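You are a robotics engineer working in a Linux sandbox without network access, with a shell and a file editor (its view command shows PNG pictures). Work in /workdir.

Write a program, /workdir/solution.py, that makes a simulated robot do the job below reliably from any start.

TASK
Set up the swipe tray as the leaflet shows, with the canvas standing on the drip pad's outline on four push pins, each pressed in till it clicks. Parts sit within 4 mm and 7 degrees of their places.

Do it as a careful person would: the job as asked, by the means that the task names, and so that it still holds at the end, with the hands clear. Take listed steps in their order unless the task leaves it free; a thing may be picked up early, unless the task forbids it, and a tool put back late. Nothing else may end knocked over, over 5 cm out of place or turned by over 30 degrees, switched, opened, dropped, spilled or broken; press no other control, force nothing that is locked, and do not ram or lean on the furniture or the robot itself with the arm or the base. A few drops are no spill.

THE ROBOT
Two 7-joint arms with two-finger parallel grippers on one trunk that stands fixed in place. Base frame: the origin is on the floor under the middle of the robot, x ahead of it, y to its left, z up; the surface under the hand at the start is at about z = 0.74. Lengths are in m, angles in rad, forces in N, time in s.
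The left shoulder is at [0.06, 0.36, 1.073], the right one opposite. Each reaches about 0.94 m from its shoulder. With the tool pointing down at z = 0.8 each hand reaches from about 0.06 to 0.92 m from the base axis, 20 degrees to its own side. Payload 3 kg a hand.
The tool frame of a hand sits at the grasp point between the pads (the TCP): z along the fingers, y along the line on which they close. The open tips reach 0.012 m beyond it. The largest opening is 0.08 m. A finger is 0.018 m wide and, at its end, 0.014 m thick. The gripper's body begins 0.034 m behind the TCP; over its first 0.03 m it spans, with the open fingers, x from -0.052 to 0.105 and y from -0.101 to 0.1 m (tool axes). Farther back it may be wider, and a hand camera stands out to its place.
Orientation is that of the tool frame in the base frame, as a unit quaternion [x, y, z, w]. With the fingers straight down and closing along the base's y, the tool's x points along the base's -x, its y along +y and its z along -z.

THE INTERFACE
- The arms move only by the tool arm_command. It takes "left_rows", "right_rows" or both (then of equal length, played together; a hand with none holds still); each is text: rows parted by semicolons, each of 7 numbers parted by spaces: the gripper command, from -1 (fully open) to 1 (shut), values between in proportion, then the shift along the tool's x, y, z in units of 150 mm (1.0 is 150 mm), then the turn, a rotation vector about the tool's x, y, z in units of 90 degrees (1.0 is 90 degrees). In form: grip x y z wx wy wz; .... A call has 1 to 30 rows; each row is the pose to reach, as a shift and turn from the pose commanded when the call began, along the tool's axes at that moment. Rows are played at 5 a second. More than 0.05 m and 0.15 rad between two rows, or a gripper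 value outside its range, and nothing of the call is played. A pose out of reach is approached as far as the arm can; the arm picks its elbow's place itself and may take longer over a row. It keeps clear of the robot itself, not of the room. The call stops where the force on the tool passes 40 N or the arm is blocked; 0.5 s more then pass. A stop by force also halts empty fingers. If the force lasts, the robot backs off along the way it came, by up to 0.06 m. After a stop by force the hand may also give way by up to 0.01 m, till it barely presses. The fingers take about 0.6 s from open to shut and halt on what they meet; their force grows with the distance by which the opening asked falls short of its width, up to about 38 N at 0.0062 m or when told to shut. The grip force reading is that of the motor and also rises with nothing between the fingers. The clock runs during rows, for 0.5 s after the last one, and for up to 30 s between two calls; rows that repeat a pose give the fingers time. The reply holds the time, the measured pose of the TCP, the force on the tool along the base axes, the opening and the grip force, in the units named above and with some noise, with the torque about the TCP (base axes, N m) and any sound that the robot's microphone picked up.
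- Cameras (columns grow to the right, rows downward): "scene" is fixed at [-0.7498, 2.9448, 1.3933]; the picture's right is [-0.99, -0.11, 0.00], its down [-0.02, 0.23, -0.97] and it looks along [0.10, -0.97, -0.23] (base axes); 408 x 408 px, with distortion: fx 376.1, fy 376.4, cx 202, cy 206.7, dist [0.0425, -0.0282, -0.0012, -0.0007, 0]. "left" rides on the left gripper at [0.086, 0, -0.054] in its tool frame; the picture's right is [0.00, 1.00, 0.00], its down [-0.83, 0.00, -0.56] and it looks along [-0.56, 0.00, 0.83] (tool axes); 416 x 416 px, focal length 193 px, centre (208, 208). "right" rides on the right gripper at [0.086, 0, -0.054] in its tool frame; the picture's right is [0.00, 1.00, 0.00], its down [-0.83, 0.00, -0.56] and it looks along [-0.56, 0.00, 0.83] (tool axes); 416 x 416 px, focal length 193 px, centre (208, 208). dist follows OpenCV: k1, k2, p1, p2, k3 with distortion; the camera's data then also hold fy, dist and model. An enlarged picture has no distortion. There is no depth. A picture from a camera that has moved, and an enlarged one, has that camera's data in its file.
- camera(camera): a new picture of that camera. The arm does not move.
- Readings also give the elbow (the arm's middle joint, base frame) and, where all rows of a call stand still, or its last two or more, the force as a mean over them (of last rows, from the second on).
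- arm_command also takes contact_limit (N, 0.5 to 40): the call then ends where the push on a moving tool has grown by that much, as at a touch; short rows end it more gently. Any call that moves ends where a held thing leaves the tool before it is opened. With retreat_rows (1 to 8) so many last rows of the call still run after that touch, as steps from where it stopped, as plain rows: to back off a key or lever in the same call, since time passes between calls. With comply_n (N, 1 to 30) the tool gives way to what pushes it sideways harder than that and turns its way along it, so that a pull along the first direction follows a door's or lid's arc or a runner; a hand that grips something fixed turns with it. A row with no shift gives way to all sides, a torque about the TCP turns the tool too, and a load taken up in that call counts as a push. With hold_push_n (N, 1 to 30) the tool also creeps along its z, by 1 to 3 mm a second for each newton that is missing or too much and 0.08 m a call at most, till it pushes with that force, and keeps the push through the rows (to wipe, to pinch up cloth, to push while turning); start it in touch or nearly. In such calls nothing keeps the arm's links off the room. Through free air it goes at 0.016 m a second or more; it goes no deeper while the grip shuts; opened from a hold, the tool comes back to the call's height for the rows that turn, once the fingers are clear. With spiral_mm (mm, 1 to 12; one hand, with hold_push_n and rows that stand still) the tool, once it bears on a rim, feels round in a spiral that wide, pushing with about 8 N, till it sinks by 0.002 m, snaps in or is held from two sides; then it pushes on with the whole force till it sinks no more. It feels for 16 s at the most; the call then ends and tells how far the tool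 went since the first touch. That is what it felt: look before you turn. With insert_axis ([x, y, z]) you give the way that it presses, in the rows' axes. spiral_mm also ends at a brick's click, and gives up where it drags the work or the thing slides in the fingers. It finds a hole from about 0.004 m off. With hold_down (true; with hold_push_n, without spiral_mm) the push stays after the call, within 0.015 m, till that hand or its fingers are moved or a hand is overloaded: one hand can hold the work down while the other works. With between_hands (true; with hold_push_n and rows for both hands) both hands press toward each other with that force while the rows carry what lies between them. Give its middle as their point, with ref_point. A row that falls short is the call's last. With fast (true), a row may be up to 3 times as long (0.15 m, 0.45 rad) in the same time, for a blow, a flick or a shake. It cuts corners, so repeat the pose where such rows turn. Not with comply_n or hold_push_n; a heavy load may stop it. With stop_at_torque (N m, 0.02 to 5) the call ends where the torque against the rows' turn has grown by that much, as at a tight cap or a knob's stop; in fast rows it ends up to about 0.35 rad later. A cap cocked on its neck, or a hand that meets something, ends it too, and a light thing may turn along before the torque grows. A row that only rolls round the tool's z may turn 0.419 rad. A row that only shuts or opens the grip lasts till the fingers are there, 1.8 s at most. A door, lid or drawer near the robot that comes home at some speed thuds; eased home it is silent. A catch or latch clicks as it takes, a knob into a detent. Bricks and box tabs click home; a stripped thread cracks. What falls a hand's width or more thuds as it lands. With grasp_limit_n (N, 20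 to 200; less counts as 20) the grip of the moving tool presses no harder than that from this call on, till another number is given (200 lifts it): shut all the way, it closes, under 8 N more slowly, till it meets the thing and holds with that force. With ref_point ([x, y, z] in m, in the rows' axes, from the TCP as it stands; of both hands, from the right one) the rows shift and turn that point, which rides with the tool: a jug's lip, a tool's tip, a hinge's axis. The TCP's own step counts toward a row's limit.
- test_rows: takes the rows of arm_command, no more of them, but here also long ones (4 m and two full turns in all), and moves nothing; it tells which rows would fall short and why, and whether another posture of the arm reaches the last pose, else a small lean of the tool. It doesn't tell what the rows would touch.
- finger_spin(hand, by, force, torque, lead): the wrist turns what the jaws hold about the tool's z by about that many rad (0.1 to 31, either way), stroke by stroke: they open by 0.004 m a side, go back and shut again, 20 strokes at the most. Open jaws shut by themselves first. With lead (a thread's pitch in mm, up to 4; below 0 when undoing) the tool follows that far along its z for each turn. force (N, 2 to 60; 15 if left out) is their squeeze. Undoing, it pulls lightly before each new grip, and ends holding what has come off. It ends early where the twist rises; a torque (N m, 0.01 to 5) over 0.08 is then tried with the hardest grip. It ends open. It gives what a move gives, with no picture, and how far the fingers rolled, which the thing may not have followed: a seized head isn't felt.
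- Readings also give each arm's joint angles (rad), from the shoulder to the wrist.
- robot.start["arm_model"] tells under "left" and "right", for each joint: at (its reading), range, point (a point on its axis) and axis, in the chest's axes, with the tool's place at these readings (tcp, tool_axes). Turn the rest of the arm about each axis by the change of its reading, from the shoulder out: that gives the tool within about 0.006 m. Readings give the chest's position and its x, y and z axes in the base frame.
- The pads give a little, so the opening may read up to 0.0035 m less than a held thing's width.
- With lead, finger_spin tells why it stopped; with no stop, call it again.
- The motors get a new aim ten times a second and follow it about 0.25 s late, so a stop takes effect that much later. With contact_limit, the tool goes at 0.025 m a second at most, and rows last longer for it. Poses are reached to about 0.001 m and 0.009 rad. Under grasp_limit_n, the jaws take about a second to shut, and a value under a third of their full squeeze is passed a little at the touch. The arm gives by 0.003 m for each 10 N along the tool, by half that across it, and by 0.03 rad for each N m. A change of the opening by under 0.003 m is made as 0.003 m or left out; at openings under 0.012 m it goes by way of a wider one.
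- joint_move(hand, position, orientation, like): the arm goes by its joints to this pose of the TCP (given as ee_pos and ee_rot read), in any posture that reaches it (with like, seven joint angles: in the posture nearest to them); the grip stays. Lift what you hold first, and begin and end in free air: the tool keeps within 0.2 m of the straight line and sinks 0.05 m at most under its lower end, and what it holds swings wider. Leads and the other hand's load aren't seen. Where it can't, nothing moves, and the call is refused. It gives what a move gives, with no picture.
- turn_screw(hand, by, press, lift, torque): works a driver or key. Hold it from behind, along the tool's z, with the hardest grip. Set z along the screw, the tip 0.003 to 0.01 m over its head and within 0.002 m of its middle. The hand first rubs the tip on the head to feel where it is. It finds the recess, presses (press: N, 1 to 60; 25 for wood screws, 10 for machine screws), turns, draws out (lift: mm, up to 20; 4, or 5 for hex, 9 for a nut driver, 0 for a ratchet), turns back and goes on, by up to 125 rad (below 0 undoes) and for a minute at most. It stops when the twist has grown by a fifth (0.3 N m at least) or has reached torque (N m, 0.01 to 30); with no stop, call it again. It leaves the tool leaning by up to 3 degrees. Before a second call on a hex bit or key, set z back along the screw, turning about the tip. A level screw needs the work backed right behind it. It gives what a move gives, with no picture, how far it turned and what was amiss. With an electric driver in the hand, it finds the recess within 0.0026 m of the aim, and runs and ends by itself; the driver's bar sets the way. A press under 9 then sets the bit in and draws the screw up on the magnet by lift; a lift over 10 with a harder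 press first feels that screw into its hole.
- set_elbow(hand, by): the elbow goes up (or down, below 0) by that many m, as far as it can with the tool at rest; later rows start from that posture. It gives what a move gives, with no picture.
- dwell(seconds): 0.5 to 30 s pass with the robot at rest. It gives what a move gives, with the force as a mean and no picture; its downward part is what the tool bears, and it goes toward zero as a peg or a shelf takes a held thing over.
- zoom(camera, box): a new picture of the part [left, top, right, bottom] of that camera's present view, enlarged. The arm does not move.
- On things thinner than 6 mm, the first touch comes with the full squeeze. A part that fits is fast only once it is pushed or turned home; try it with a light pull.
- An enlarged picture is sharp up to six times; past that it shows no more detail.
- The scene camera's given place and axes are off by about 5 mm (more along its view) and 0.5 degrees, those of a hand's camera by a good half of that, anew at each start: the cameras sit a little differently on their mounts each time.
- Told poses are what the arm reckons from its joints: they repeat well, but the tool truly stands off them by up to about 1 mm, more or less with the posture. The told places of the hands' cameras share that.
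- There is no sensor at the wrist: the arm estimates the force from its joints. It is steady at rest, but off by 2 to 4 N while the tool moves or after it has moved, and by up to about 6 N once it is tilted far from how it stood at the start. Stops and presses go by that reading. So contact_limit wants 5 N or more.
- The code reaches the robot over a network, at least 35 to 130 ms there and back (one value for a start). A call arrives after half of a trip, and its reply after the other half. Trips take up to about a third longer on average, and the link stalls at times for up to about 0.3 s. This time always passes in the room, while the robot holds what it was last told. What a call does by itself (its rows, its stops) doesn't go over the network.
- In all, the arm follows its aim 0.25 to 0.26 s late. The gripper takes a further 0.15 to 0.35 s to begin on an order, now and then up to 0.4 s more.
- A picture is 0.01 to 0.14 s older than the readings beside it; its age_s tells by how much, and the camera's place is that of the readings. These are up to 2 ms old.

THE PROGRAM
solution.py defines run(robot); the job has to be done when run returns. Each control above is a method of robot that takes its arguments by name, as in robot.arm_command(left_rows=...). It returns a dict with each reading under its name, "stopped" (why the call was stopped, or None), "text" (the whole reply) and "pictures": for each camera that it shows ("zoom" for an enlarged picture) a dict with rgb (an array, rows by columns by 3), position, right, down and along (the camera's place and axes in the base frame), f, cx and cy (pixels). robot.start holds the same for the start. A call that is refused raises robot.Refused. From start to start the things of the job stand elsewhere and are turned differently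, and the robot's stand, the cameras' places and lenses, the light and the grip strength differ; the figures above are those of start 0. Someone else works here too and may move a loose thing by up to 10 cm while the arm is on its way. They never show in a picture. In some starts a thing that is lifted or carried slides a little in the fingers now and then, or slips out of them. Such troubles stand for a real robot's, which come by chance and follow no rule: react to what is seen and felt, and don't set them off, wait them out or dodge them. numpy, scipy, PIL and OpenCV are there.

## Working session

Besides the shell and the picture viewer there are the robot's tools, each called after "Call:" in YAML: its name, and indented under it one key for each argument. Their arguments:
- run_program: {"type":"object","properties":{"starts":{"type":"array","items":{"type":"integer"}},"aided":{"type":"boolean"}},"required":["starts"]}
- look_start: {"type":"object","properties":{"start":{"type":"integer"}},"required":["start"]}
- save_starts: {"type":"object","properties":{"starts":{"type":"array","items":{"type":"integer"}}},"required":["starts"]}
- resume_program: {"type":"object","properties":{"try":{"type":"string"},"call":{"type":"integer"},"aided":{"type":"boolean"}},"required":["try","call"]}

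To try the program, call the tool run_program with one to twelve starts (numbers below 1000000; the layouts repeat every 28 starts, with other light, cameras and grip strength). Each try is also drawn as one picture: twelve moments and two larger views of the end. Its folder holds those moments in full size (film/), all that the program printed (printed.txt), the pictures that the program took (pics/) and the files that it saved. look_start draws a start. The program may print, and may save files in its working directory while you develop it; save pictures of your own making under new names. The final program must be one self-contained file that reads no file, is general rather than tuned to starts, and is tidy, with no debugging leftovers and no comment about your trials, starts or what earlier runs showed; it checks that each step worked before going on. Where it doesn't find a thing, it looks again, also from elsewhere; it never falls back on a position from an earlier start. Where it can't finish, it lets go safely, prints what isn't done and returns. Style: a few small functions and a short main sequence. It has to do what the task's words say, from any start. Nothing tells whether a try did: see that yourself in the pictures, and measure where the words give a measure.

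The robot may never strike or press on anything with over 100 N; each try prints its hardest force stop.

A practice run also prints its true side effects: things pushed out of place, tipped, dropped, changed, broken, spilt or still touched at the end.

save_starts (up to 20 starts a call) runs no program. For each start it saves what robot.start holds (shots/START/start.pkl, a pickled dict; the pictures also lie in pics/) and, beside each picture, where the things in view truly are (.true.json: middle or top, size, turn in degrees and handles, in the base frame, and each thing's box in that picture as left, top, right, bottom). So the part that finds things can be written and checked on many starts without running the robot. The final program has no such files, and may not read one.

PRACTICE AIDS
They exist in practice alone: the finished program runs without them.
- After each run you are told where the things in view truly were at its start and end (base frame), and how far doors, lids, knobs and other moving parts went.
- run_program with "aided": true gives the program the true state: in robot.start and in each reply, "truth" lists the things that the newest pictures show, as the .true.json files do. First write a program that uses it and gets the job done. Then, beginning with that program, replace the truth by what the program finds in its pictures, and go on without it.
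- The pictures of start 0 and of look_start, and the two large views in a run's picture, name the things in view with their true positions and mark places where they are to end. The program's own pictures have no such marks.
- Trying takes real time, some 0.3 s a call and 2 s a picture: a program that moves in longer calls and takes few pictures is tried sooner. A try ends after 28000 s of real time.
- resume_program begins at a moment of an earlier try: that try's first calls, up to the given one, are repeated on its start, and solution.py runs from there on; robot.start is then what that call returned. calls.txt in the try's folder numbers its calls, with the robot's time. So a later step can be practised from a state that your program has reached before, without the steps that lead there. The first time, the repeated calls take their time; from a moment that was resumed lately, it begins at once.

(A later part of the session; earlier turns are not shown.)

```bash
cd /workdir && cat dev/p5_things.py dev/p6_scene.py
```

```text
# ---------------------------------------------------------------- the things of the job
# The board's frame has its origin in the middle of the pad's outline, with the wells toward +x.

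TABLE, BOARD_TOP, TRAY_FLOOR, TABLE_EDGE = -12.8, -3.8, -0.8, -150
PAINTS = {"white": (190, 190, 190), "copper": (148, 82, 42), "teal": (18, 85, 108),
          "navy": (21, 30, 58), "umber": (56, 38, 24), "yellow": (190, 167, 10)}
WELLS = {colour: (143.5, 150 - 60 * k) for k, colour in enumerate(PAINTS)}
SLOT, TUBE = (0, 158), (0, -158)
CARD_HOLDER, STYLUS_HOLDER = (190, -265), (188, -361)
SOCKETS = [(168, y) for y in (234, 281, 328, 375)]
HOLES = [(x, y) for x in (-86.5, 86.5) for y in (-61, 61)]

OUTLINE = (rectangle((-81.1, 81.1), (-107.1, 107.1), 0), line_of(dark), 0.0022)
PAD = Model([Block((-90, 90), (-130, 130), (-1, 0))], marks=[OUTLINE])
BOARD = Model(
    [Block((-107, 223), (-410, 410), (TABLE, BOARD_TOP)), Block((-97, 183), (-190, 190), (BOARD_TOP, TRAY_FLOOR)),
     Block((-92, 92), (-130, 130), (TRAY_FLOOR, 0)),
     *[Block((x - 2, x + 2), (-190, 190), (0, 12)) for x in (-95, 181)],
     *[Block((-97, 183), (y - 2, y + 2), (0, 12)) for y in (-188, 188)],
     Block((-40, 40), (152.5, 163.5), (0, 22)), Lathe((0, 10), (45, 10), at=TUBE),
     Block((181, 197), (-292, -238), (BOARD_TOP, 12)), Lathe((BOARD_TOP, 10), (41, 10), at=STYLUS_HOLDER),
     *[Lathe((0, 21.5), (14, 21.5), (14, 24.3), (0, 24.3), at=well) for well in WELLS.values()],
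     *[Lathe((BOARD_TOP, 12.7), (9, 12.7), at=socket) for socket in SOCKETS]],
    marks=[OUTLINE, (rectangle((-92.5, 92.5), (-130, 130), 0), edge_of(bluish), 0),
           (rectangle((-107, 223), (-410, 410), BOARD_TOP, 0.016), edge_of(wooden), 0),
           (joined(*[ring(0.0229, 0.014, 16, mm(*well)) for well in WELLS.values()]), line_of(bright), 0.002)])
HOLE = Model([Block((-5, 5), (-5, 5), (-1, 0))], marks=[(ring(0.005, 0, 32), line_of(dark), 0.001)])
LEAFLET = Model([Ridge((-152, 42), (-212, 212), (0, 266))], marks=[
    (polygon(mm((-147, -210, 0), (-147, 210, 0), (0, 210, 265), (0, -210, 265)), 0.016), edge_of(bright), 0)])
LIMITS = Model([Block((-400, 400), (y - 2, y + 2), (699, 700)) for y in (-780, 900)])


class Part(Model):
    """A model of something to be handled.

    It rests on a level floor at its tilts, the handiest first, or stands at its perches on the board, and it is
    to end on one of its seats. Its loose grasps only serve to get it out of a tight place. A sighting that
    scores above sure is taken without looking further."""

    def __init__(self, *looks, tint, tilts, grasps, loose=(), perches=(), seats=(), round=True, squeeze=200, sure=0.55):
        super().__init__(*looks)
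        self.tint, self.tilts, self.round, self.squeeze = tint, tilts, round, squeeze
        self.perches, self.seats, self.sure = perches, seats, sure
        self.attitudes = np.concatenate([self.resting(tilt, 20 if self.radius < 0.04 else 10) for tilt in tilts])
        self.spins = np.array(turned(np.eye(4), range(0, 360, 15) if round else [0]))
        self.grasps, self.widths, self.efforts = map(np.array, zip(*[self.centred(*grasp) for grasp in [*grasps, *loose]]))
        self.firm = np.arange(len(self.grasps)) < len(grasps)

    def resting(self, tilt, step):
        """The part's frames at rest on the origin with that tilt, in every direction."""
        axes = turn(Y, tilt)
        frame = pose(-np.min(self.skin @ axes[2]) * Z, axes)
        return np.array(turned(frame, [0] if self.round and tilt % 180 == 0 else range(0, 360, step)))

    def pitched(self, degrees):
        """The easiest firm grasps that lie at this angle to the part's axis, and their width."""
        chosen = self.firm & (np.abs(self.grasps[:, 2, 2] + np.cos(np.radians(degrees))) < 0.001)
        chosen &= self.efforts == self.efforts[chosen].min()
        return self.grasps[chosen], self.widths[chosen].max()

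    def centred(self, tool, effort):
        """A grasp set midway on what lies between its pads, with the width of that."""
        x, y, z = apply(inverse(tool), self.skin).T
        y = y[(np.abs(x) < 0.009) & (np.abs(y) < 0.04) & (z > -0.008) & (z < 0.011)]
        return tool @ pose((y.min() + y.max()) / 2 * Y), np.ptp(y), effort


class Thing:
    """Something on the table, by its model and its frame."""

    def __init__(self, name, model, frame):
        self.name, self.model, self.frame = name, model, frame

    @property
    def place(self):
        return self.frame[:3, 3]

    @property
    def tilt(self):
        return angle(self.frame[:3, 2], Z)


def grasps_at(points, pitches, backs, rolls=(0,), yaw=0, effort=0):
    """Tool poses on points of a part with their effort: pitched, rolled, and drawn back by some mm."""
    return [(pose(mm(*point), turn(Z, yaw) @ turn(Y, pitch) @ DOWN @ turn(Z, roll)) @ pose(mm(0, 0, -back)),
             effort + (back / 12) ** 2 + (back / 11) ** 6)
            for point, pitch, back, roll in itertools.product(points, pitches, backs, rolls)]


def along_z(*heights):
    return [(0, 0, height) for height in heights]


def spares_point(tool):
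    """Whether the pads of a hand that grips a pin stay off its point."""
    x, y, z = apply(inverse(tool), mm(0, 0, -21.5))
    return abs(x) > 0.012 or abs(y) < 0.011 or z > 0.014


SIDEWAYS = (-120, -105, -90, -75, -60, 60, 75, 90, 105, 120)
PIN_HEAD = ((-11.5, 12.35), (-9.65, 12.35), (-6, 6), (3.5, 6), (7.4, 11.05), (10.35, 11.05), (11.5, 0.2))
PIN = Part([Lathe(*PIN_HEAD), Lathe((-21.5, 0.1), (-18, 1.1), (-11, 1.1))], edge_of(green), tint=green,
           tilts=(41, 94, 180), perches=[pose(mm(*socket, 20.5)) for socket in SOCKETS],
           grasps=grasps_at(along_z(8.9), (0, -5, 5, *range(10, 131, 10), *range(-130, 0, 10)), (0, 6.5))
           + grasps_at(along_z(-10.5), range(90, 271, 10), (4, 7.5), effort=0.5),
           loose=[grasp for grasp in grasps_at(along_z(0, -8, 8), SIDEWAYS, (7, 10.3, 14.2, 16.7), range(-75, 91, 15))
                  if spares_point(grasp[0])])
CARD = Part([Rounded((-2, 2), (-32.5, 32.5), (22.5, 34.7), radius=2), Block((-0.6, 0.6), (-35, 35), (-38, 21))],
            edge_of(red), tint=red, tilts=(88,), round=False, seats=turned(pose(mm(*SLOT, 38)), (-90, 90)),
            perches=[slot @ pose(mm(0, along, 0)) for along in sorted(range(-66, 67, 6), key=abs)
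                     for slot in (pose(mm(*CARD_HOLDER, BOARD_TOP + 38)), pose(mm(*SLOT, 38), turn(Z, 90)))],
            grasps=grasps_at([(0, y, 29) for y in (0, -20, 20)], (0, *range(-45, 46, 10)), (0,), (0, 180), yaw=90)
            + grasps_at(along_z(29), (*range(30, 131, 10), *range(-130, -29, 10)), (5, 8.5, 10, 11, 12.5), (0, 180),
                        effort=5))
STYLUS = Part([Lathe((-65, 1), (-50, 4.35), (47.7, 4.35), (54.2, 1.4), (57, 1.4), (58, 3), (61, 4), (64, 2.6), (65, 0.2))],
              edge_of(purple), tint=purple, tilts=(90,), perches=[pose(mm(*STYLUS_HOLDER, 61.2))],
              seats=[pose(mm(*TUBE, 65))],
              grasps=grasps_at(along_z(35, 15), range(-90, 91, 10), (0, 9.5)),
              loose=grasps_at(along_z(40, 20, 0, -20, -40), SIDEWAYS, (5, 9.5, 10.8)))


def pot_model(paint, well):
    tint = painted(np.float32(paint))

    def cue(inner, middle, outer):
        return np.maximum(0.6 * (tint(inner) - tint(outer)), any_edge(inner, middle, outer))

    return Part([Lathe((-22.5, 17.7), (18, 23.2), (18.1, 25), (22.4, 25), (22.5, 22.2))], cue,
                tint=tint, tilts=(0, 80, 180), squeeze=20, sure=0.78,
                seats=[pose(mm(*well, TRAY_FLOOR + 22.5))], grasps=grasps_at(along_z(20), range(0, 360, 10), (0, 5)),
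                loose=grasps_at(along_z(0), range(0, 360, 20), (5, 11, 16)) + grasps_at(along_z(20, -15), SIDEWAYS, (11, 16))
                + grasps_at(along_z(0), (-100, -90, -80, 80, 90, 100), (5, 13, 20), (90,)))


POTS = {f"{colour} pot": pot_model(paint, WELLS[colour]) for colour, paint in PAINTS.items()}
TRAY_PARTS = {**POTS, "card": CARD, "stylus": STYLUS}


@functools.cache
def canvas_model(pinned):
    """The canvas with pins in these holes. Its z axis points out of its back, its x axis along its length."""
    pins = [Lathe(*np.add(PIN_HEAD, (20, 0)), at=hole) for hole in pinned]
    solids = [Block((-101.5, 101.5), (-76, 76), (-8.5, 8.5)), *pins]
    walls = [*[Block((-101.5, 101.5), ys, (-8.5, 8.5)) for ys in ((-76, -50), (50, 76))],
             *[Block(xs, (-76, 76), (-8.5, 8.5)) for xs in ((-101.5, -75.5), (75.5, 101.5))],
             Block((-101.5, 101.5), (-76, 76), (-8.5, -6.5)), *pins]
    marks = [(rectangle((-96.5, 96.5), (-71, 71), 8.5), edge_of(wooden), 0),
             (rectangle((-75.5, 75.5), (-50, 50), 8.5, 0.004), edge_of(bluish), 0),
             *[(ring(0.005, 0.0085, 12, mm(*hole)), line_of(dark), 0.001) for hole in HOLES if hole not in pinned]]
    grasps = grasps_at(grid((-88.5, 88.5), (0, -20, 20), (0,)), (0,), (8,), (0, 180), yaw=90, effort=0.3)
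    grasps += grasps_at(grid((0, -40, 40), (-63, 63), (0,)), (0,), (8,), (0, 180))
    part = Part(solids, any_edge, marks, walls, tint=lambda rgb: 1 - np.abs(wooden(rgb)), round=False, grasps=grasps,
                tilts=(0, 180) if len(pinned) == len(HOLES) else (0,), sure=0.35)
    part.widths += 0.004
    return part


def fingertips():
    """The edges of the two open finger pads that the hand's own camera sees."""
    edges = [((8.8, 41.5, 10.25), (8.8, 47.5, 10.25), Z), ((8.8, 49.4, -3), (8.8, 49.4, 8), Y),
             ((-8.8, 41.5, -4.8), (-8.8, 46.5, -4.8), -Z), ((-8.8, 40.1, -3.5), (-8.8, 40.1, 0.5), -Y)]
    lines = [(np.linspace(mm(*start), mm(*end), 6) * mirror, np.tile(np.cross(out * mirror, X), (6, 1)))
             for start, end, out in edges for mirror in ([1, 1, 1], [1, -1, 1])]
    return Model([Block((-9, 9), (-50, 50), (-5, 10))], marks=[(joined(*lines), edge_of(dark), 0)])


FINGERTIPS = fingertips()


def solve_mount(pad, views, tool, fingers):
    """The true place of a camera on its mount, the pad's frame and the misfit, from views of the pad and the fingers."""
    mount = np.eye(4)
    for reach in mm(12, 8, 5, 3, 2, 1.5):
        found = []
        for view in views + [fingers]:
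            view.frame = view.told @ mount
            if view is fingers:
                points, normals, offsets, weights = observe(FINGERTIPS, tool, view, min(reach, 0.008))
                moves, weights = np.zeros((len(points), 6)), 400 * weights
            else:
                points, normals, offsets, weights = observe(PAD, pad, view, reach)
                moves = levers(points, normals, pad)
            turns = levers(points, normals, view.frame) @ np.kron(np.eye(2), view.frame[:3, :3])
            found.append((np.c_[-turns, moves], offsets, weights))
        rows, offsets, weights = joined(*found)
        change = robust_solve(rows, offsets, weights, max(reach, 0.003), np.r_[FREE, LEVEL])
        mount, pad = mount @ twist(change[:6]), nudged(pad, change[6:])
    return mount, pad, np.sqrt(np.average((offsets - rows @ change) ** 2, weights=weights + 1e-9))


# ---------------------------------------------------------------- finding things

STANDPOINTS = ((0, 5), (-60, 25), (50, 25), (-20, 35), (-100, 20))
ZONES = [(75, -300), (75, 0), (75, 300)]
FAR_ZONES = [(75, -600), (75, 600)]


class Scene:
    """The two arms and what is known of the table: the board, the leaflets, loose parts and parts that are set."""

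    def __init__(self, robot):
        self.arms = self.left, self.right = Arm(robot, "left"), Arm(robot, "right")
        self.board = Thing("board", BOARD, pose((0.48, 0, 0.753)))
        self.leaflets, self.loose, self.set = [], [], []
        self.pinned, self.unclicked = (), []
        self.empty, self.spurned, self.awkward = [], [], []
        self.lost_at = {}
        self.focus, self.touched = None, False
        self.clutter = 0.27

    def missing(self):
        """The name, model and number of the parts that are still to be found."""
        parts = [("canvas", canvas_model(self.pinned), 1), ("pin", PIN, len(HOLES) - len(self.pinned)),
                 *[(name, model, 1) for name, model in TRAY_PARTS.items()]]
        return [(name, model, count - len(self.named(name))) for name, model, count in parts
                if count > len(self.named(name))]

    def lose(self, thing):
        """Take a part off the map, and note where to look for it first."""
        for things in (self.loose, self.set):
            if thing in things and not self.holder(thing):
                things.remove(thing)
                self.lost_at[thing.name] = thing.place

    def zone_for(self, name):
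        """The zone of the table in which a missing part most likely is."""
        if name not in self.lost_at:
            return ZONES[0] if name in TRAY_PARTS else ZONES[2]
        x, y, _ = 1000 * apply(inverse(self.board.frame), self.lost_at[name])
        return 75 if x > -50 else -50, 150 * round(y / 150)

    def named(self, name):
        return [thing for thing in self.loose + self.set if thing.name == name]

    def find(self, name):
        if not self.named(name):
            raise Trouble(f"the {name} is not to be found")
        return self.named(name)[0]

    def feet(self):
        """The places of the pins that sit in the canvas."""
        return [apply(canvas.frame, mm(*hole, 20)) for canvas in self.named("canvas") for hole in self.pinned]

    def finish(self, thing):
        if thing in self.loose:
            self.loose.remove(thing)
            self.set.append(thing)

    def at(self, x, y, z=0):
        return apply(self.board.frame, mm(x, y, z))

    def move_board(self, frame):
        for thing in self.standing():
            if apply(thing.frame, thing.model.hull)[:, 2].min() > self.at(0, 0, TABLE + 5)[2]:
                thing.frame = frame @ inverse(self.board.frame) @ thing.frame
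        self.board.frame = frame

    def holder(self, thing):
        return next((arm for arm in self.arms if arm.held is thing), None)

    def standing(self):
        return [thing for thing in self.loose + self.set if not self.holder(thing)]

    def floor(self, things=(), clutter=0):
        limits = Thing("limits", LIMITS, self.board.frame)
        edge, _, table = self.at(TABLE_EDGE, 0, TABLE)
        return Ground([self.board, limits, *self.leaflets, *things], table + clutter, edge)

    def ground(self):
        """The map of all things, raised to the clutter's height while they are not known."""
        return self.floor(self.standing(), self.clutter)

    def around(self, thing):
        """The map of all things but one."""
        return self.floor([other for other in self.standing() if other is not thing])

    def arms_for(self, thing):
        """Both arms, the nearer one first."""
        return self.arms if apply(inverse(self.board.frame), thing.place)[1] > -0.12 else self.arms[::-1]

    def other(self, arm):
        return self.right if arm is self.left else self.left

    def park(self, arm):
        """Put an arm out of the way, where its camera has the board in view."""
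        goals = [arm.aimed(self.at(30, 0, 60), 0.65, -arm.sign * yaw, 52) for yaw in (70, 60, 80)]
        if all(apart(arm.tool, goal, 0.06, 9) for goal in goals):
            arm.go(goals, self.ground(), np.arange(3))

    def use(self, arm):
        """Make way for an arm; gives the ground for it to move over."""
        self.park(self.other(arm))
        return self.ground()

    def watch(self, arm, point, radius):
        """A picture of a place near an arm, taken by the other one."""
        view = self.other(arm).zoom(point, radius)
        view.trust = 3
        view.hide_hand(arm.tool, arm.width)
        view.hide(apply(arm.tool, hand_blocks(0)[1][-1].surface(0.03)))
        view.hide(arm.links(arm.posture[None])[0])
        return view

    def mask(self, view, spared=()):
        """Hide in a view the things whose place is known."""
        for thing in self.leaflets + self.loose + self.set:
            if thing not in spared:
                view.hide(apply(thing.frame, thing.model.hull))
        return view


def glance(scene, arm, point, radius, distance, standpoint):
    """A picture of a place from a standpoint (yaw, lean), or from the nearest that the arm can take."""
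    arm = scene.other(arm) if arm.held and arm.held.name == "canvas" else arm
    offers = grid((0, -20, 20, -45, 45), (0, 12)) + standpoint
    goals = [arm.aimed(point, distance, arm.sign * yaw, lean) for yaw, lean in offers]
    arm.go(goals, scene.use(arm), np.abs(offers - standpoint).sum(1) / 10)
    return arm.zoom(point, radius)


def seek_board(old, view):
    """The board's frame in a view, however far it has been moved, and its agreement."""
    starts = search(BOARD, turned(old, range(-15, 16, 3)), cube(8, 20, 0), [view], 0.006)[:4]
    fits = [slide(BOARD, start, view, (8, 5, 3)) for start in [old] + starts]
    note('board', *best_of(fits), fits[0][1], best_of(fits)[0][:3, 3] - old[:3, 3], views=[view], model=BOARD)
    return best_of(fits)


def spot_board(scene):
    """The board's rough frame, from far."""
    for standpoint in STANDPOINTS:
        view = scene.mask(glance(scene, scene.left, scene.at(50, 0), 0.35, 0.5, standpoint))
        frame, agreement = seek_board(scene.board.frame, view)
        if agreement > 0.45:
            return frame
    raise Trouble("the swipe board is not to be seen")


def follow_board(scene):
    """Measure the board's place anew; what lies on it has gone along."""
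    scene.move_board(spot_board(scene))
    views = [scene.mask(glance(scene, arm, scene.at(50, 0), 0.2, 0.36, (-45, 25))) for arm in scene.arms]
    frame, agreement = fit(BOARD, scene.board.frame, views, (5, 3, 2, 1.5), LEVEL)
    note('board anew', frame, agreement, frame[:3, 3] - scene.board.place, views=views, model=BOARD)
    scene.move_board(frame)


def oversee(scene, arm):
    """Have the parked arm check that the board is in its place; None if it is not seen there.

    Otherwise gives its view, set right by the board, of what the other arm holds, if that is large enough to tell."""
    board, wide = scene.board.frame, scene.mask(scene.watch(arm, scene.at(50, 0), 0.33))
    frame, agreement = seek_board(board, wide)
    if agreement < 0.4 or apart(frame, board, 0.005, 1):
        return None
    if arm.held.model.radius < 0.04:
        return []
    view = scene.watch(arm, arm.held.place, arm.held.model.radius + 0.012)
    view.frame = board @ inverse(fit(BOARD, frame, [wide], (3, 2.5, 2, 1.5))[0]) @ view.frame
    return [view]


def find_leaflets(scene):
    """Put the leaflets that stand behind the board on the map."""
    for standpoint in ((0, 35), (-20, 35), (15, 40)):
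        view = glance(scene, scene.left, scene.at(380, 200, 80), 1, 0.56, standpoint)
        frames = [turned(pose(scene.at(x, y, TABLE)), range(-20, 21, 2)) for x, y in ((430, 0), (580, 480))]
        fits = [best_of(slide(LEAFLET, start, view, (12, 8, 6))
                        for start in search(LEAFLET, options, cube(8, 18, 0), [view], 0.008)) for options in frames]
        for frame, agreement in fits: note('leaflet', frame, agreement, views=[view], model=LEAFLET)
        scene.leaflets = [Thing("leaflet", LEAFLET, frame) for frame, agreement in fits if agreement > 0.5]
        if fits[0][1] > 0.6:
            scene.clutter = min(scene.clutter, 0.13)
            return
    raise Trouble("the leaflet is not to be seen")


def calibrate(scene, arm):
    """Find how an arm's camera sits on its mount; gives the frame in which it then sees the pad."""
    for yaw in (0, 20, -20):
        views = [glance(scene, arm, scene.board.place, 0.15, distance, (yaw + by, lean))
                 for distance, by, lean in ((0.36, 0, 0), (0.3, -70, 38), (0.3, 50, 33))]
        arm.go([pose(scene.at(0, 0, 160), turn(Y, 40) @ DOWN)], scene.floor())
        fingers = arm.zoom(arm.tool[:3, 3], 0.06)
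        fingers.free[:] = 1
        mount, pad, misfit = solve_mount(scene.board.frame, views, arm.tool, fingers)
        note('cal', untwist(mount), pad, misfit * 1000, views=views + [fingers], model=PAD)
        if misfit < 0.0012:
            white = np.nanmedian([view.colours(apply(pad, cube(20, 3, 0))) for view in views], (0, 1))
            arm.mount, arm.balance = mount, arm.balance * white.mean() / white
            return pad
    raise Trouble(f"the {arm.side} camera could not be set by the pad")


def sightings(scene, model, views, centre):
    """The frames at which a model seems to rest in the views of a zone, with their scores."""
    slack = max(0.003, model.radius / 14)
    spots = centre + cube(1200 * slack, int(0.22 / slack), 0)
    spots[:, 2] = scene.floor([thing for thing in scene.standing() if thing.name == "canvas"]).height(spots)
    middle = np.mean(model.attitudes[:, 2, 3]) * Z
    tints = np.sort(np.nan_to_num([model.tint(view.colours(spots + middle, 1.5)) for view in views]), 0)[-2:]
    x, y, z = apply(inverse(scene.board.frame), spots).T
    keep = (tints[0] > 0.2) & (z < (0.042 if model.radius < 0.1 else 0.01))
    weights = np.sqrt(tints.mean(0)[keep]) * np.where((np.abs(y) < 0.19) & (x > 0.1) & (x < 0.18), 0.7, 1)[keep]
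    spots = spots[keep]
    tiles = np.round((spots - centre)[:, :2] / (36 * slack)) @ [1, 100]
    found = []
    for tile, attitude in itertools.product(np.unique(tiles), model.attitudes):
        places = spots[tiles == tile]
        table = scores(model, shifted(attitude, places.mean(0)), places - places.mean(0), views, slack)
        table *= weights[tiles == tile]
        found += [(shifted(attitude, places[k]), table[k]) for k in np.argsort(-table)[:30]]
    for frame in [scene.board.frame @ home for home in (*model.perches, *model.seats)]:
        tint = np.nan_to_num([model.tint(view.colours(frame[:3, 3] + cube(4, 1), 1)) for view in views]).max(1)
        weight = np.sqrt(max(np.sort(tint)[-2], 0))
        found.append((frame, weight * (scores(model, frame, cube(1.5, 1), views, slack).max() + 0.05)))
    return found


def odd_sightings(scene, model, views, place):
    """The frames at which a part that was lost at a place seems to lean on other things, with their scores."""
    spots = cube(5, 20, 6) + np.r_[place[:2], scene.at(0, 0, 30)[2]]
    tints = np.nan_to_num(np.fmin.reduce([model.tint(view.colours(spots, 1.5)) for view in views]))
    tints = ndimage.gaussian_filter(tints.reshape(41, 41, 13), model.radius / 0.02).ravel()
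    spots = spots[np.argsort(-tints * np.exp(-np.sum((spots - place)[:, :2] ** 2, 1) / 0.1 ** 2))[:600]]
    frames = [pose(spots[0], axes) for axes in Rotation.random(200 if model.round else 900, 0).as_matrix()]
    frames = [fit(model, frame, views, (8, 6, 4, 3))[0] for frame in search(model, frames, spots - spots[0], views, 0.005)[:12]]
    return [(frame, scores(model, frame, cube(1.5, 1), views, 0.003).max()) for frame in frames]


def near(frame, places):
    return sum(np.linalg.norm(frame[:3, 3] - place) < 0.02 for place in places)


def distinct(scene, model, found, known):
    """The best sighting of each place that no known part takes, the best first; places that have disappointed count less."""
    taken = [thing.place for thing in known] + scene.feet() * (model is PIN)
    found = [(frame, score * 0.8 ** near(frame, scene.empty)) for frame, score in found if not near(frame, taken)]
    peaks = []
    for frame, score in sorted(found, key=lambda entry: -entry[1]):
        if score > 0.2 and all(np.linalg.norm(frame[:3, 3] - other[:3, 3]) > 1.05 * model.radius for other, _ in peaks):
            peaks.append((frame, score))
    return peaks


def zone_views(scene, zone, standpoints):
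    """Pictures of a zone of the table, from those of the standpoints that an arm can take."""
    arm, views = scene.right if zone[1] < 0 else scene.left, []
    for standpoint in standpoints:
        with contextlib.suppress(OutOfReach):
            views.append(scene.mask(glance(scene, arm, scene.at(*zone), 0.3, 0.46, standpoint), scene.named("canvas")))
    note('survey', zone, scene.board.frame, views=views)
    return views


def borne_out(scene, thing):
    with contextlib.suppress(Trouble):
        return bool(inspect(scene, thing))


def seek(scene, name, model, count, pictures):
    """Look for so many parts of a kind, from their likeliest zone outward. Doubtful sightings get a close look."""
    likely, found, things = scene.zone_for(name), [], []
    looks = [(zone, STANDPOINTS[:3]) for zone in sorted({likely, *ZONES}, key=lambda zone: math.dist(zone, likely))]
    looks += [(likely, STANDPOINTS[2:]), *[(zone, STANDPOINTS[:3]) for zone in FAR_ZONES]]
    for number, (zone, standpoints) in enumerate(looks):
        if len(pictures(zone, standpoints)) > 1:
            found += sightings(scene, model, pictures(zone, standpoints), scene.at(*zone))
        if number == 1 and name in scene.lost_at and name != "canvas" and len(pictures(*looks[0])) > 1:
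            found += odd_sightings(scene, model, pictures(*looks[0]), scene.lost_at[name])
        least = model.sure * (0.85 - 0.05 * number if number > 1 else 1)
        for frame, score in distinct(scene, model, found, things)[:count - len(things) + 3]:
            thing = Thing(name, model, frame)
            if score > least: note('found', name, number, frame, score)
            if score > model.sure or score > least and borne_out(scene, thing):
                things.append(thing)
            if len(things) == count:
                return things
    return things


def survey(scene):
    """Find the missing parts; the canvas first, as others may lie on it."""
    pictures, things = functools.cache(functools.partial(zone_views, scene)), []
    for name, model, count in scene.missing():
        (scene.loose if name == "canvas" else things).extend(seek(scene, name, model, count, pictures))
    scene.loose += things
    scene.clutter = 0
```

```bash
cd /workdir && cat dev/p7_handle.py
```

```text
# ---------------------------------------------------------------- looking closely

def squared(frame, across):
    """A round part's frame, spun so that its y axis lies as near as it can to across."""
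    axis = frame[:3, 2]
    x = unit(np.cross(across if abs(axis @ across) < 0.9 else np.roll(across, 1), axis))
    return pose(frame[:3, 3], np.column_stack([x, np.cross(axis, x), axis]))


def close_views(scene, arms, point, radius, lean=28):
    """Two enlarged pictures of a place from different sides."""
    ground = scene.ground()
    options = grid(radius + np.array([0.14, 0.22]), range(-150, 181, 30), lean + np.array([-13, 0, 12]))
    for arm in arms:
        goals = np.array([arm.aimed(point, *option) for option in options])
        eyes = (goals @ arm.camera)[:, :3, 3]
        free = ground.clears(carried(goals, np.concatenate(hand_points(0.08))), 16, 0.02)
        hidden = ~ground.clears(np.linspace(point, eyes, 40, axis=1)[:, 8:], 2, 0)
        postures, costs = arm.postures(goals, ground)
        costs = np.where(free, costs + 8 * options[:, 0] + np.abs(options[:, 2] - lean) / 40 + 20 * hidden, np.inf)
        costs += np.random.default_rng(len(scene.empty)).random(len(costs)) * min(0.3 * len(scene.empty), 1.5)
        sights = unit(eyes - point)
        pairs = costs[:, None] + costs + 40 * np.maximum(sights @ sights.T - 0.75, 0)
        if np.isfinite(pairs.min()):
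            views = []
            for k in np.unravel_index(pairs.argmin(), pairs.shape):
                arm.travel(goals[k], postures[k], scene.use(arm))
                views.append(arm.zoom(point, radius))
            return views
    raise Trouble("there is no place to look from")


def wrong_side(frame, views):
    """Whether wood shows on the upper side of a canvas at this frame though that is its face, or the reverse."""
    bars = apply(frame, rectangle((-86.5, 86.5), (-61, 61), 8.5 * np.sign(frame[2, 2]))[0])
    return (np.nanmedian([wooden(view.colours(bars)) for view in views]) > 0.6) != (frame[2, 2] > 0)


def either_side(thing, views):
    """The frames at which to look for a part; the pinned canvas may also lie the other side up."""
    if thing.name != "canvas" or len(thing.model.tilts) == 1:
        return [thing.frame]
    sides = thing.frame, thing.frame @ pose(mm(0, 0, 23), turn(X, 180))
    return sorted(sides, key=lambda side: (wrong_side(side, views), -side[2, 2]))


def mistaken(scene, thing, frame, views):
    """Whether a fit is sunk into other things, or is a canvas's wrong side, another pot, or a pin in the canvas."""
    shell = apply(frame, thing.model.shell)
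    floor = views[0].screen.height(shell)
    if thing.name == "canvas":
        return wrong_side(frame, views) or shell[:, 2].min() < floor.min() - 0.006
    if thing.name in POTS:
        colours = min((view.colours(apply(frame, cube(4, 2) + 0.015 * Z)) for view in views), key=np.nanmean)
        tints = {name: np.nanmean(pot.tint(colours)) for name, pot in POTS.items()}
        return max(tints.values()) > 2 * tints[thing.name] + 0.1 or np.mean(shell[:, 2] < floor - 0.008) > 0.2
    return thing.name == "pin" and near(frame, scene.feet())


def flat_guesses(thing):
    """Frames from which to look for a part that rests on a flat."""
    if thing.model.radius < 0.04:
        return [pose(thing.place, attitude[:3, :3]) for attitude in (thing.frame, np.eye(4), *thing.model.attitudes)]
    return turned(thing.frame, grid((0, 180), (0, -3, 3, -6, 6, -9, 9, -12, 12)).sum(1))


def leaning_guesses(model, frame, views, step):
    """The likeliest frames for a part that leans, a few steps (mm) from a frame."""
    spins = grid(range(-4, 5), range(-4, 5), range(-2, 3)) * 0.002 * step / model.radius
    frames = [nudged(frame, np.r_[0, 0, 0, spin]) for spin in spins]
    return search(model, frames, cube(step, 3), views, 0.00085 * step)[:20]


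def pins_shown(scene, frame, views):
    """How much green shows where a canvas at this frame would have its pins."""
    return np.nansum([green(view.colours(apply(frame, mm(*hole, 28) + cube(3, 1))))
                      for hole in scene.pinned for view in views])


def measure(scene, thing, views):
    """Find a part in the views, on a seat that is near its supposed place or else round there; tells whether it was."""
    model = thing.model
    homes = [scene.board.frame @ home for home in (*model.perches, *model.seats)]
    fits = [fit(model, home, views, COARSE[2:] + FINE, STIFF) for home in homes if near(home, [thing.place])]
    frame, agreement = best_of([(thing.frame, 0), *fits])
    if agreement < 0.45:
        frame, agreement = best_of([(frame, agreement), locate(model, flat_guesses(thing), cube(3, 5, 2), views)])
        if agreement < 0.52 or thing.name == "canvas" and angle(frame[:3, 2], Z) % 177 > 3:
            for step in (6, 2.5):
                guesses = leaning_guesses(model, thing.frame if step > 3 else frame, views, step)
                frame, agreement = best_of([(frame, agreement), locate(model, guesses, cube(step / 2, 5, 2), views)])
        if model in (CARD, STYLUS):
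            rivals = [locate(model, [frame @ pose(axes=turn(X, by))], cube(3, 3), views) for by in (90, 180, 270)]
            frame, agreement = best_of([(frame, agreement), *rivals])
    note('inspect', thing.name, frame, agreement, frame[:3, 3] - thing.place, [round(float(a), 2) for f, a in fits], views=views, model=model, truth=(thing.name, frame, thing.frame))
    if agreement < 0.45 or mistaken(scene, thing, frame, views):
        return False
    if model.round:
        frame = squared(frame, unit(np.cross(Z, frame[:3, 2])) if angle(frame[:3, 2], Z) % 175 > 5 else Y)
    elif thing.name == "canvas":
        frame = max(frame, frame @ pose(axes=turn(Z, 180)), key=lambda either: pins_shown(scene, either, views))
    thing.frame = frame
    return True


def inspect(scene, thing):
    """Measure a part, and the pins close to it, from near by."""
    radius, scene.focus = thing.model.radius, thing
    views = close_views(scene, scene.arms_for(thing), thing.place, radius + 0.035)
    for view in views:
        view.screen = scene.floor([other for other in scene.set if other is not thing])
    for thing.frame in either_side(thing, views):
        if measure(scene, thing, views):
            break
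    else:
        scene.empty.append(thing.place)
        raise Trouble(f"the {thing.name} is not where it was")
    for other in scene.named("pin"):
        shown = not np.isnan([view.colours(other.place + cube(12, 1)) for view in views]).any()
        if shown and other is not thing and not scene.holder(other):
            measure(scene, other, views)
    return views


def confirm(model, frame, view, least=0.33):
    """Make sure by one picture that something has not been moved; gives the shift by which it shows off."""
    found, agreement = refit(model, frame, view, (3, 2, 1.5) + FINE)
    note('confirm', found, agreement, found[:3, 3] - frame[:3, 3], views=[view], model=model)
    if agreement < least or np.linalg.norm(found[:3, 3] - frame[:3, 3]) > 0.004:
        raise Trouble("something has been moved")
    return found[:3, 3] - frame[:3, 3]


def weigh_up(arm, views):
    """Check how the part lies in the fingers, in these views and the hand's own; tells whether it has slid."""
    thing, model, old = arm.held, arm.held.model, arm.held.frame
    views = [arm.zoom(thing.place, model.radius + 0.012), *views]
    frame, agreement = fit(model, old, views, FINE if len(views) == 1 else COARSE[2:] + FINE, STIFF)
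    if agreement < 0.5:
        frame, agreement = best_of([(frame, agreement), fit(model, old, views, COARSE + FINE, STIFF / 8)])
    first = agreement
    if agreement < 0.5 and (len(views) > 1 or model.radius < 0.04):
        pivot = arm.tool[:3, 3]
        swung = [pose(pivot, turn(axis, by)) @ pose(-pivot) @ old
                 for axis in arm.tool[:3, 1:3].T for by in (0, -4, 4, *range(-40, 41, 8))]
        frame, agreement = best_of([(frame, agreement + 0.12), locate(model, swung, cube(3, 3), views, STIFF / 8)])
    note('in hand', thing.name, inverse(arm.tool) @ frame, first, agreement, apply(inverse(arm.tool), frame[:3, 3]) - arm.hold[:3, 3], angle(old[:3, 2], frame[:3, 2]), arm.width, views=views, model=model, frame=frame, truth=(thing.name, frame, old))
    if agreement < 0.4:
        return False
    if model.round:
        old, frame = (squared(either, arm.tool[:3, 1]) for either in (old, frame))
    arm.take(thing, frame if apart(old, frame, 0.002, 0.12 / model.radius) else midway(old, frame))
    return apart(old, thing.frame, 0.005, 5)


# ---------------------------------------------------------------- picking and placing

HOVER = 0.055 * Z


def set_down(scene, arm, goal):
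    """Lower the held part to its goal; where it meets a rim, try a little to each side."""
    tool = goal @ inverse(arm.hold)
    for aside in mm((0, 0, 0), (2.5, 0, 0), (-2.5, 0, 0), (0, 2.5, 0), (0, -2.5, 0)):
        arm.move(shifted(tool, aside + (arm.tool[2, 3] - tool[2, 3]) * Z))
        arm.move(shifted(tool, aside), contact_limit=7)
        note('down', aside, arm.tool[:3, 3] - tool[:3, 3], arm.force / 1000)
        if arm.tool[2, 3] < tool[2, 3] + 0.0045:
            return
        arm.move(shifted(arm.tool, 0.006 * Z))
    raise Trouble(f"the {arm.held.name} has met something on its way down")


def lay_down(scene, arm, goal):
    """Lower the held part until it is at its goal or touches something."""
    arm.move(goal @ inverse(arm.hold), contact_limit=7)


class Seat:
    """Where a part may be put: its frames on a base, how far the hand may lean there, and how it goes in."""

    def __init__(self, base, model, frames, lean=70, put=set_down):
        self.base, self.lean, self.put = base, lean, put
        self.frames = (np.reshape(frames, (-1, 1, 4, 4)) @ model.spins).reshape(-1, 4, 4)

    @property
    def goals(self):
        return self.base.frame @ self.frames

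    def bears(self, thing, metres=0.0055, degrees=6):
        """Whether the part sits here."""
        off = inverse(thing.frame) @ self.goals
        cosines = off[:, 2, 2] if thing.model.round else np.trace(off[:, :3, :3], axis1=1, axis2=2) / 2 - 0.5
        near = (np.linalg.norm(off[:, :2, 3], axis=1) < metres) & (np.abs(off[:, 2, 3]) < 0.003)
        return np.any(near & (cosines > np.cos(np.radians(degrees))))


def leaning(tools):
    """How far each tool pose leans from straight down (degrees), and what that costs."""
    leans, rolls = np.degrees(np.arccos(np.clip(-tools[..., 2, 2], -1, 1))), np.abs(tools[..., 2, 1])
    return leans, np.where(rolls < 0.3, (leans / 40) ** 2 + 3 * rolls, np.inf)


def appraise(arm, ground, tools, widths, lean=70, efforts=0):
    """For tool poses round a part: the cost (endless where it won't do), the posture and the fingers' margin."""
    leans, costs = leaning(tools)
    costs = np.where(leans < lean, costs + efforts, np.inf)
    room, postures = np.zeros(len(tools), int), np.zeros((len(tools), 7))
    possible = np.isfinite(costs)
    room[possible] = ground.room(tools[possible], np.broadcast_to(widths, len(tools))[possible])
    costs = np.where(room > 0, costs + 3 / np.maximum(room, 1), np.inf)
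    order = np.argsort(costs)[:np.isfinite(costs).sum()]
    total = np.full(len(tools), np.inf)
    for first in range(0, len(order), 100):
        batch = order[first:first + 100]
        if first and total.min() < costs[batch[0]] + 0.5:
            break
        postures[batch], strain = arm.postures(tools[batch], ground)
        total[batch] = costs[batch] + strain
    return total, postures, room


def plan(scene, arm, thing, seat, allowed):
    """The cheapest allowed grasp that also lets the part be put on the seat: cost, pose, posture, width, margin."""
    model, goals, ground, others = thing.model, seat.goals, scene.ground(), scene.around(thing)
    leans, ahead = leaning(goals[::len(goals) // 300 * 2 + 1, None] @ model.grasps[allowed])
    ahead = np.where(leans < seat.lean, ahead, np.inf).min(0)
    which = np.tile(np.flatnonzero(allowed), len(model.spins))
    ahead = np.tile(ahead, len(model.spins))
    tools = (thing.frame @ model.spins[:, None] @ model.grasps[allowed]).reshape(-1, 4, 4)
    efforts = model.efforts[which] + ahead
    for tool in scene.spurned:
        efforts = efforts + 3 * (np.abs(tools - tool) * [1, 1, 1, 40] < 0.25).all((1, 2))
    best = (np.inf,)
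    for _ in range(12):
        costs, postures, room = appraise(arm, ground, tools, model.widths[which], efforts=efforts)
        for k in np.argsort(costs)[:6]:
            if costs[k] + 0.5 >= best[0]:
                return best
            grasp, width = model.grasps[which[k]], model.widths[which[k]]
            cost = costs[k] - ahead[k] + appraise(arm, others, goals @ grasp, width, seat.lean)[0].min()
            best = min(best, (cost, tools[k], postures[k], width, room[k]), key=lambda option: option[0])
            efforts[which == which[k]] = np.inf
    return best


def pick(scene, arm, thing, tool, posture, width, room):
    model = thing.model
    scene.spurned.append(tool)
    scene.touched = True
    arm.travel(shifted(tool, max(HOVER[2], model.radius) * Z), posture, scene.use(arm))
    arm.grip(opening_for(width, room))
    confirm(model, thing.frame, arm.zoom(thing.place, model.radius + 0.01))
    arm.reach(tool, max(0.003, model.radius / 15), contact_limit=10)
    arm.grip(0, grasp_limit_n=model.squeeze)
    note('gripped', arm.side, thing.name, arm.tool, inverse(arm.tool) @ thing.frame, width, arm.width, room)
    if not max(0.002, width - 0.014) < arm.width < width + 0.004:
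        raise Trouble(f"the fingers missed the {thing.name}")
    arm.take(thing, thing.frame)
    if model.round and thing.tilt < 10:
        work_loose(arm, scene.around(thing))


def work_loose(arm, ground):
    """Lift an upright part a little; as long as it sticks, twist it to and fro, as far as there is room."""
    slack = min(arm.force[2], 2)
    for _ in range(10):
        arm.play([shifted(arm.tool, 0.004 * Z)] * 2)
        note('lifted', arm.force / 1000, slack)
        if arm.force[2] > slack - 7:
            return
        for degrees in (30, 20, 10):
            tools = np.array([arm.held.frame @ pose(axes=turn(Z, by)) @ inverse(arm.hold)
                              for by in degrees * np.sin(np.linspace(0, 2 * np.pi, 25))])
            if ground.room(tools, np.full(len(tools), arm.width)).all():
                arm.play(tools)
                break
    arm.held = None
    raise Trouble("a part is stuck")


def freest_way(thing, ground):
    """The level shift that takes a part to the most open ground without running it into anything."""
    shifts = ring(1, 0, 16)[0][:, None] * mm(*range(0, 81, 5))[:, None]
    points = apply(thing.frame, thing.model.shell) + shifts[:, :, None]
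    disc = np.concatenate([ring(radius, 0, 24)[0] for radius in (0.02, 0.05, 0.08, 0.11)])
    heights = ground.height(thing.place + disc + shifts[:, :, None], 8)
    overlap = np.maximum(ground.height(points) - points[..., 2], 0).mean(-1)
    costs = np.minimum(heights - ground.table, 0.06).mean(-1) + ground.height(points, 16).std(-1)
    costs += 20 * np.maximum.accumulate(overlap, 1) + np.maximum(ground.edge + 0.05 - points[..., 0].min(-1), 0)
    costs += 0.02 * np.linalg.norm(shifts, axis=-1)
    return shifts[:, 3:].reshape(-1, 3)[costs[:, 3:].argmin()]


def drag(scene, thing):
    """Press the shut fingers on a part that cannot be gripped where it lies, and draw it to a better place."""
    others, ground = scene.around(thing), scene.ground()
    way, spots = freest_way(thing, others), thing.place + cube(4 + 20 * thing.model.radius, 14, 0)
    spots[:, 2] = ground.height(spots, 4)
    spots = spots[spots[:, 2] > others.height(spots, 4)]
    tools = np.array([turned(pose(spot + 0.012 * Z, DOWN), range(0, 360, 30)) for spot in spots]).reshape(-1, 4, 4)
    spots = tools[:, :3, 3]
    efforts = 60 * np.linalg.norm((spots - thing.place)[:, :2], axis=1) + 300 * (ground.height(spots, 8) - spots[:, 2] + 0.012)
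    efforts += 10 * (others.room(pose(way / 2) @ tools, np.zeros(len(tools))) == 0)
    for arm in scene.arms_for(thing):
        costs, postures, _ = appraise(arm, others, tools, 0, efforts=efforts)
        if np.isfinite(costs).any():
            tool, scene.touched = tools[costs.argmin()], True
            arm.travel(shifted(tool, HOVER), postures[costs.argmin()], scene.use(arm))
            arm.grip(0, grasp_limit_n=200)
            arm.move(shifted(tool, -0.004 * Z), contact_limit=5)
            note('drag', thing.name, thing.frame, tool, way, arm.tool, arm.force / 1000)
            arm.move(shifted(arm.tool, way), step=0.003, hold_push_n=6)
            note('dragged', arm.tool, arm.force / 1000)
            thing.frame = shifted(thing.frame, arm.tool[:3, 3] - tool[:3, 3])
            arm.reach(shifted(arm.tool, HOVER))
            return arm.grip(0.08)
    raise Trouble(f"the {thing.name} cannot be got at")


def deliver(scene, arm, seat):
    """Carry the held part to a seat, put it in and let go."""
    thing, doubted = arm.held, False
    for _ in range(5):
        ground = scene.use(arm)
        tools = seat.goals @ inverse(arm.hold)
        costs, postures, room = appraise(arm, ground, tools, arm.width + 0.002, seat.lean)
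        best = costs.argmin()
        if not np.isfinite(costs[best]):
            raise Trouble(f"the {thing.name} cannot be put down as it is held")
        arm.carry(tools[best], postures[best], ground)
        views = oversee(scene, arm)
        if views is None and not doubted:
            follow_board(scene)
            doubted = True
        elif not weigh_up(arm, views or []):
            goal = squared(seat.goals[best], thing.frame[:3, 1]) if thing.model.round else seat.goals[best]
            arm.reach(arm.hovering(goal @ inverse(arm.hold), ground))
            note('over', goal, arm.tool, room[best])
            seat.put(scene, arm, goal)
            arm.held, scene.focus, scene.spurned = None, thing, scene.spurned[:-1]
            arm.grip(opening_for(arm.width + 0.002, room[best]))
            return arm.reach(shifted(arm.tool, HOVER))
    raise Trouble(f"the {thing.name} does not keep still")


def rests(scene, thing, tilt, seat=None):
    """Free places for a part at a tilt, away from the table's edge; given a seat, those best for lifting it on."""
    model, ground = thing.model, scene.around(thing)
    spots = [*[(x, y, BOARD_TOP) for x in (-55, 0, 55, 110) for y in (-355, -300, -245, 245, 300, 355)],
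             *[(x, y, 0) for x in (-40, 40) for y in (-60, 0, 60)]]
    disc = np.concatenate([ring(part * (model.radius + 0.012), 0.002, 40)[0] for part in (0, 0.3, 0.6, 1)])
    spots = [spot for spot in spots if ground.clears(scene.at(*spot) + disc, 8, 0)]
    spots = sorted(spots, key=lambda spot: np.linalg.norm(scene.at(*spot) - thing.place) + 0.1 * (spot[0] < -50))
    frames = np.array([shifted(frame, mm(*spot)) for spot in spots[:5 if tilt else None]
                       for frame in model.resting(tilt, 30)]).reshape(-1, 4, 4)
    if seat and len(frames):
        grasps, width = model.pitched(50 if abs(tilt - 90) < 40 else 0)

        def cost(arm, goals):
            return appraise(arm, ground, (goals[:, None] @ grasps).reshape(-1, 4, 4), width)[0].min()

        arm = min(scene.arms_for(thing), key=lambda arm: cost(arm, seat.goals))
        costs = np.array([cost(arm, scene.board.frame @ frame @ model.spins) for frame in frames])
        frames = frames[costs < costs.min() + 0.7]
    return Seat(scene.board, model, frames, put=lay_down)


def routes(scene, thing, seat=None):
    """The seat, then the rests by way of which a part can get there, each with the grasps that it allows."""
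    model = thing.model
    if seat:
        yield seat, model.firm
    if thing.name != "canvas":
        if len(model.tilts) > 1:
            yield rests(scene, thing, model.tilts[0], seat), model.firm
        else:
            yield Seat(scene.board, model, model.perches[0]), model.firm
        lying = min(model.tilts, key=lambda tilt: abs(tilt - 90))
        for tilt, onward in ((lying, seat), (lying, None), (lying + 20, None), (lying - 20, None)):
            yield rests(scene, thing, tilt, onward), np.full(len(model.firm), True)
        if scene.holder(thing):
            yield rests(scene, thing, thing.tilt), None


def lay_off(scene, arm, seat=None):
    """Put the held part on the seat, or else on the best rest that its hold allows."""
    ground = scene.ground()
    for goal, _ in routes(scene, arm.held, seat):
        if np.isfinite(appraise(arm, ground, goal.goals @ inverse(arm.hold), arm.width + 0.002, goal.lean)[0]).any():
            return deliver(scene, arm, goal)
    raise Trouble(f"the {arm.held.name} cannot be put down as it is held")


def advance(scene, thing, seat, toll):
    """Move a part once: to its seat, or else to a rest on the way. Each detour costs the toll."""
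    if not scene.holder(thing):
        best = (np.inf,)
        for rank, (goal, allowed) in enumerate(routes(scene, thing, seat)):
            for extra, arm in enumerate(scene.arms_for(thing)):
                if len(goal.frames) and rank * toll + extra + 3 < best[0]:
                    cost, *grasp = plan(scene, arm, thing, goal, allowed)
                    note('plan', thing.name, rank, arm.side, cost)
                    best = min(best, (cost + rank * toll + extra, arm, grasp, rank), key=lambda option: option[0])
            if best[0] < (rank + 1) * toll + 3:
                break
        if not np.isfinite(best[0]):
            scene.awkward.append(thing.place)
            if all(near(other.frame, scene.awkward) for other in scene.named(thing.name)):
                return drag(scene, thing)
            raise Trouble(f"the {thing.name} cannot be gripped where it lies")
        pick(scene, best[1], thing, *best[2])
    lay_off(scene, scene.holder(thing), seat)


def install(scene, thing, seat, **tolerance):
    """Move a part until it is seen to sit on its seat."""
    for moves in range(1, 7):
        if not scene.holder(thing):
            inspect(scene, thing)
            if seat.bears(thing, **tolerance):
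                return
        advance(scene, thing, seat, 4 * moves)
        if thing not in scene.loose + scene.set:
            return
    raise Trouble(f"the {thing.name} does not come to sit")
```

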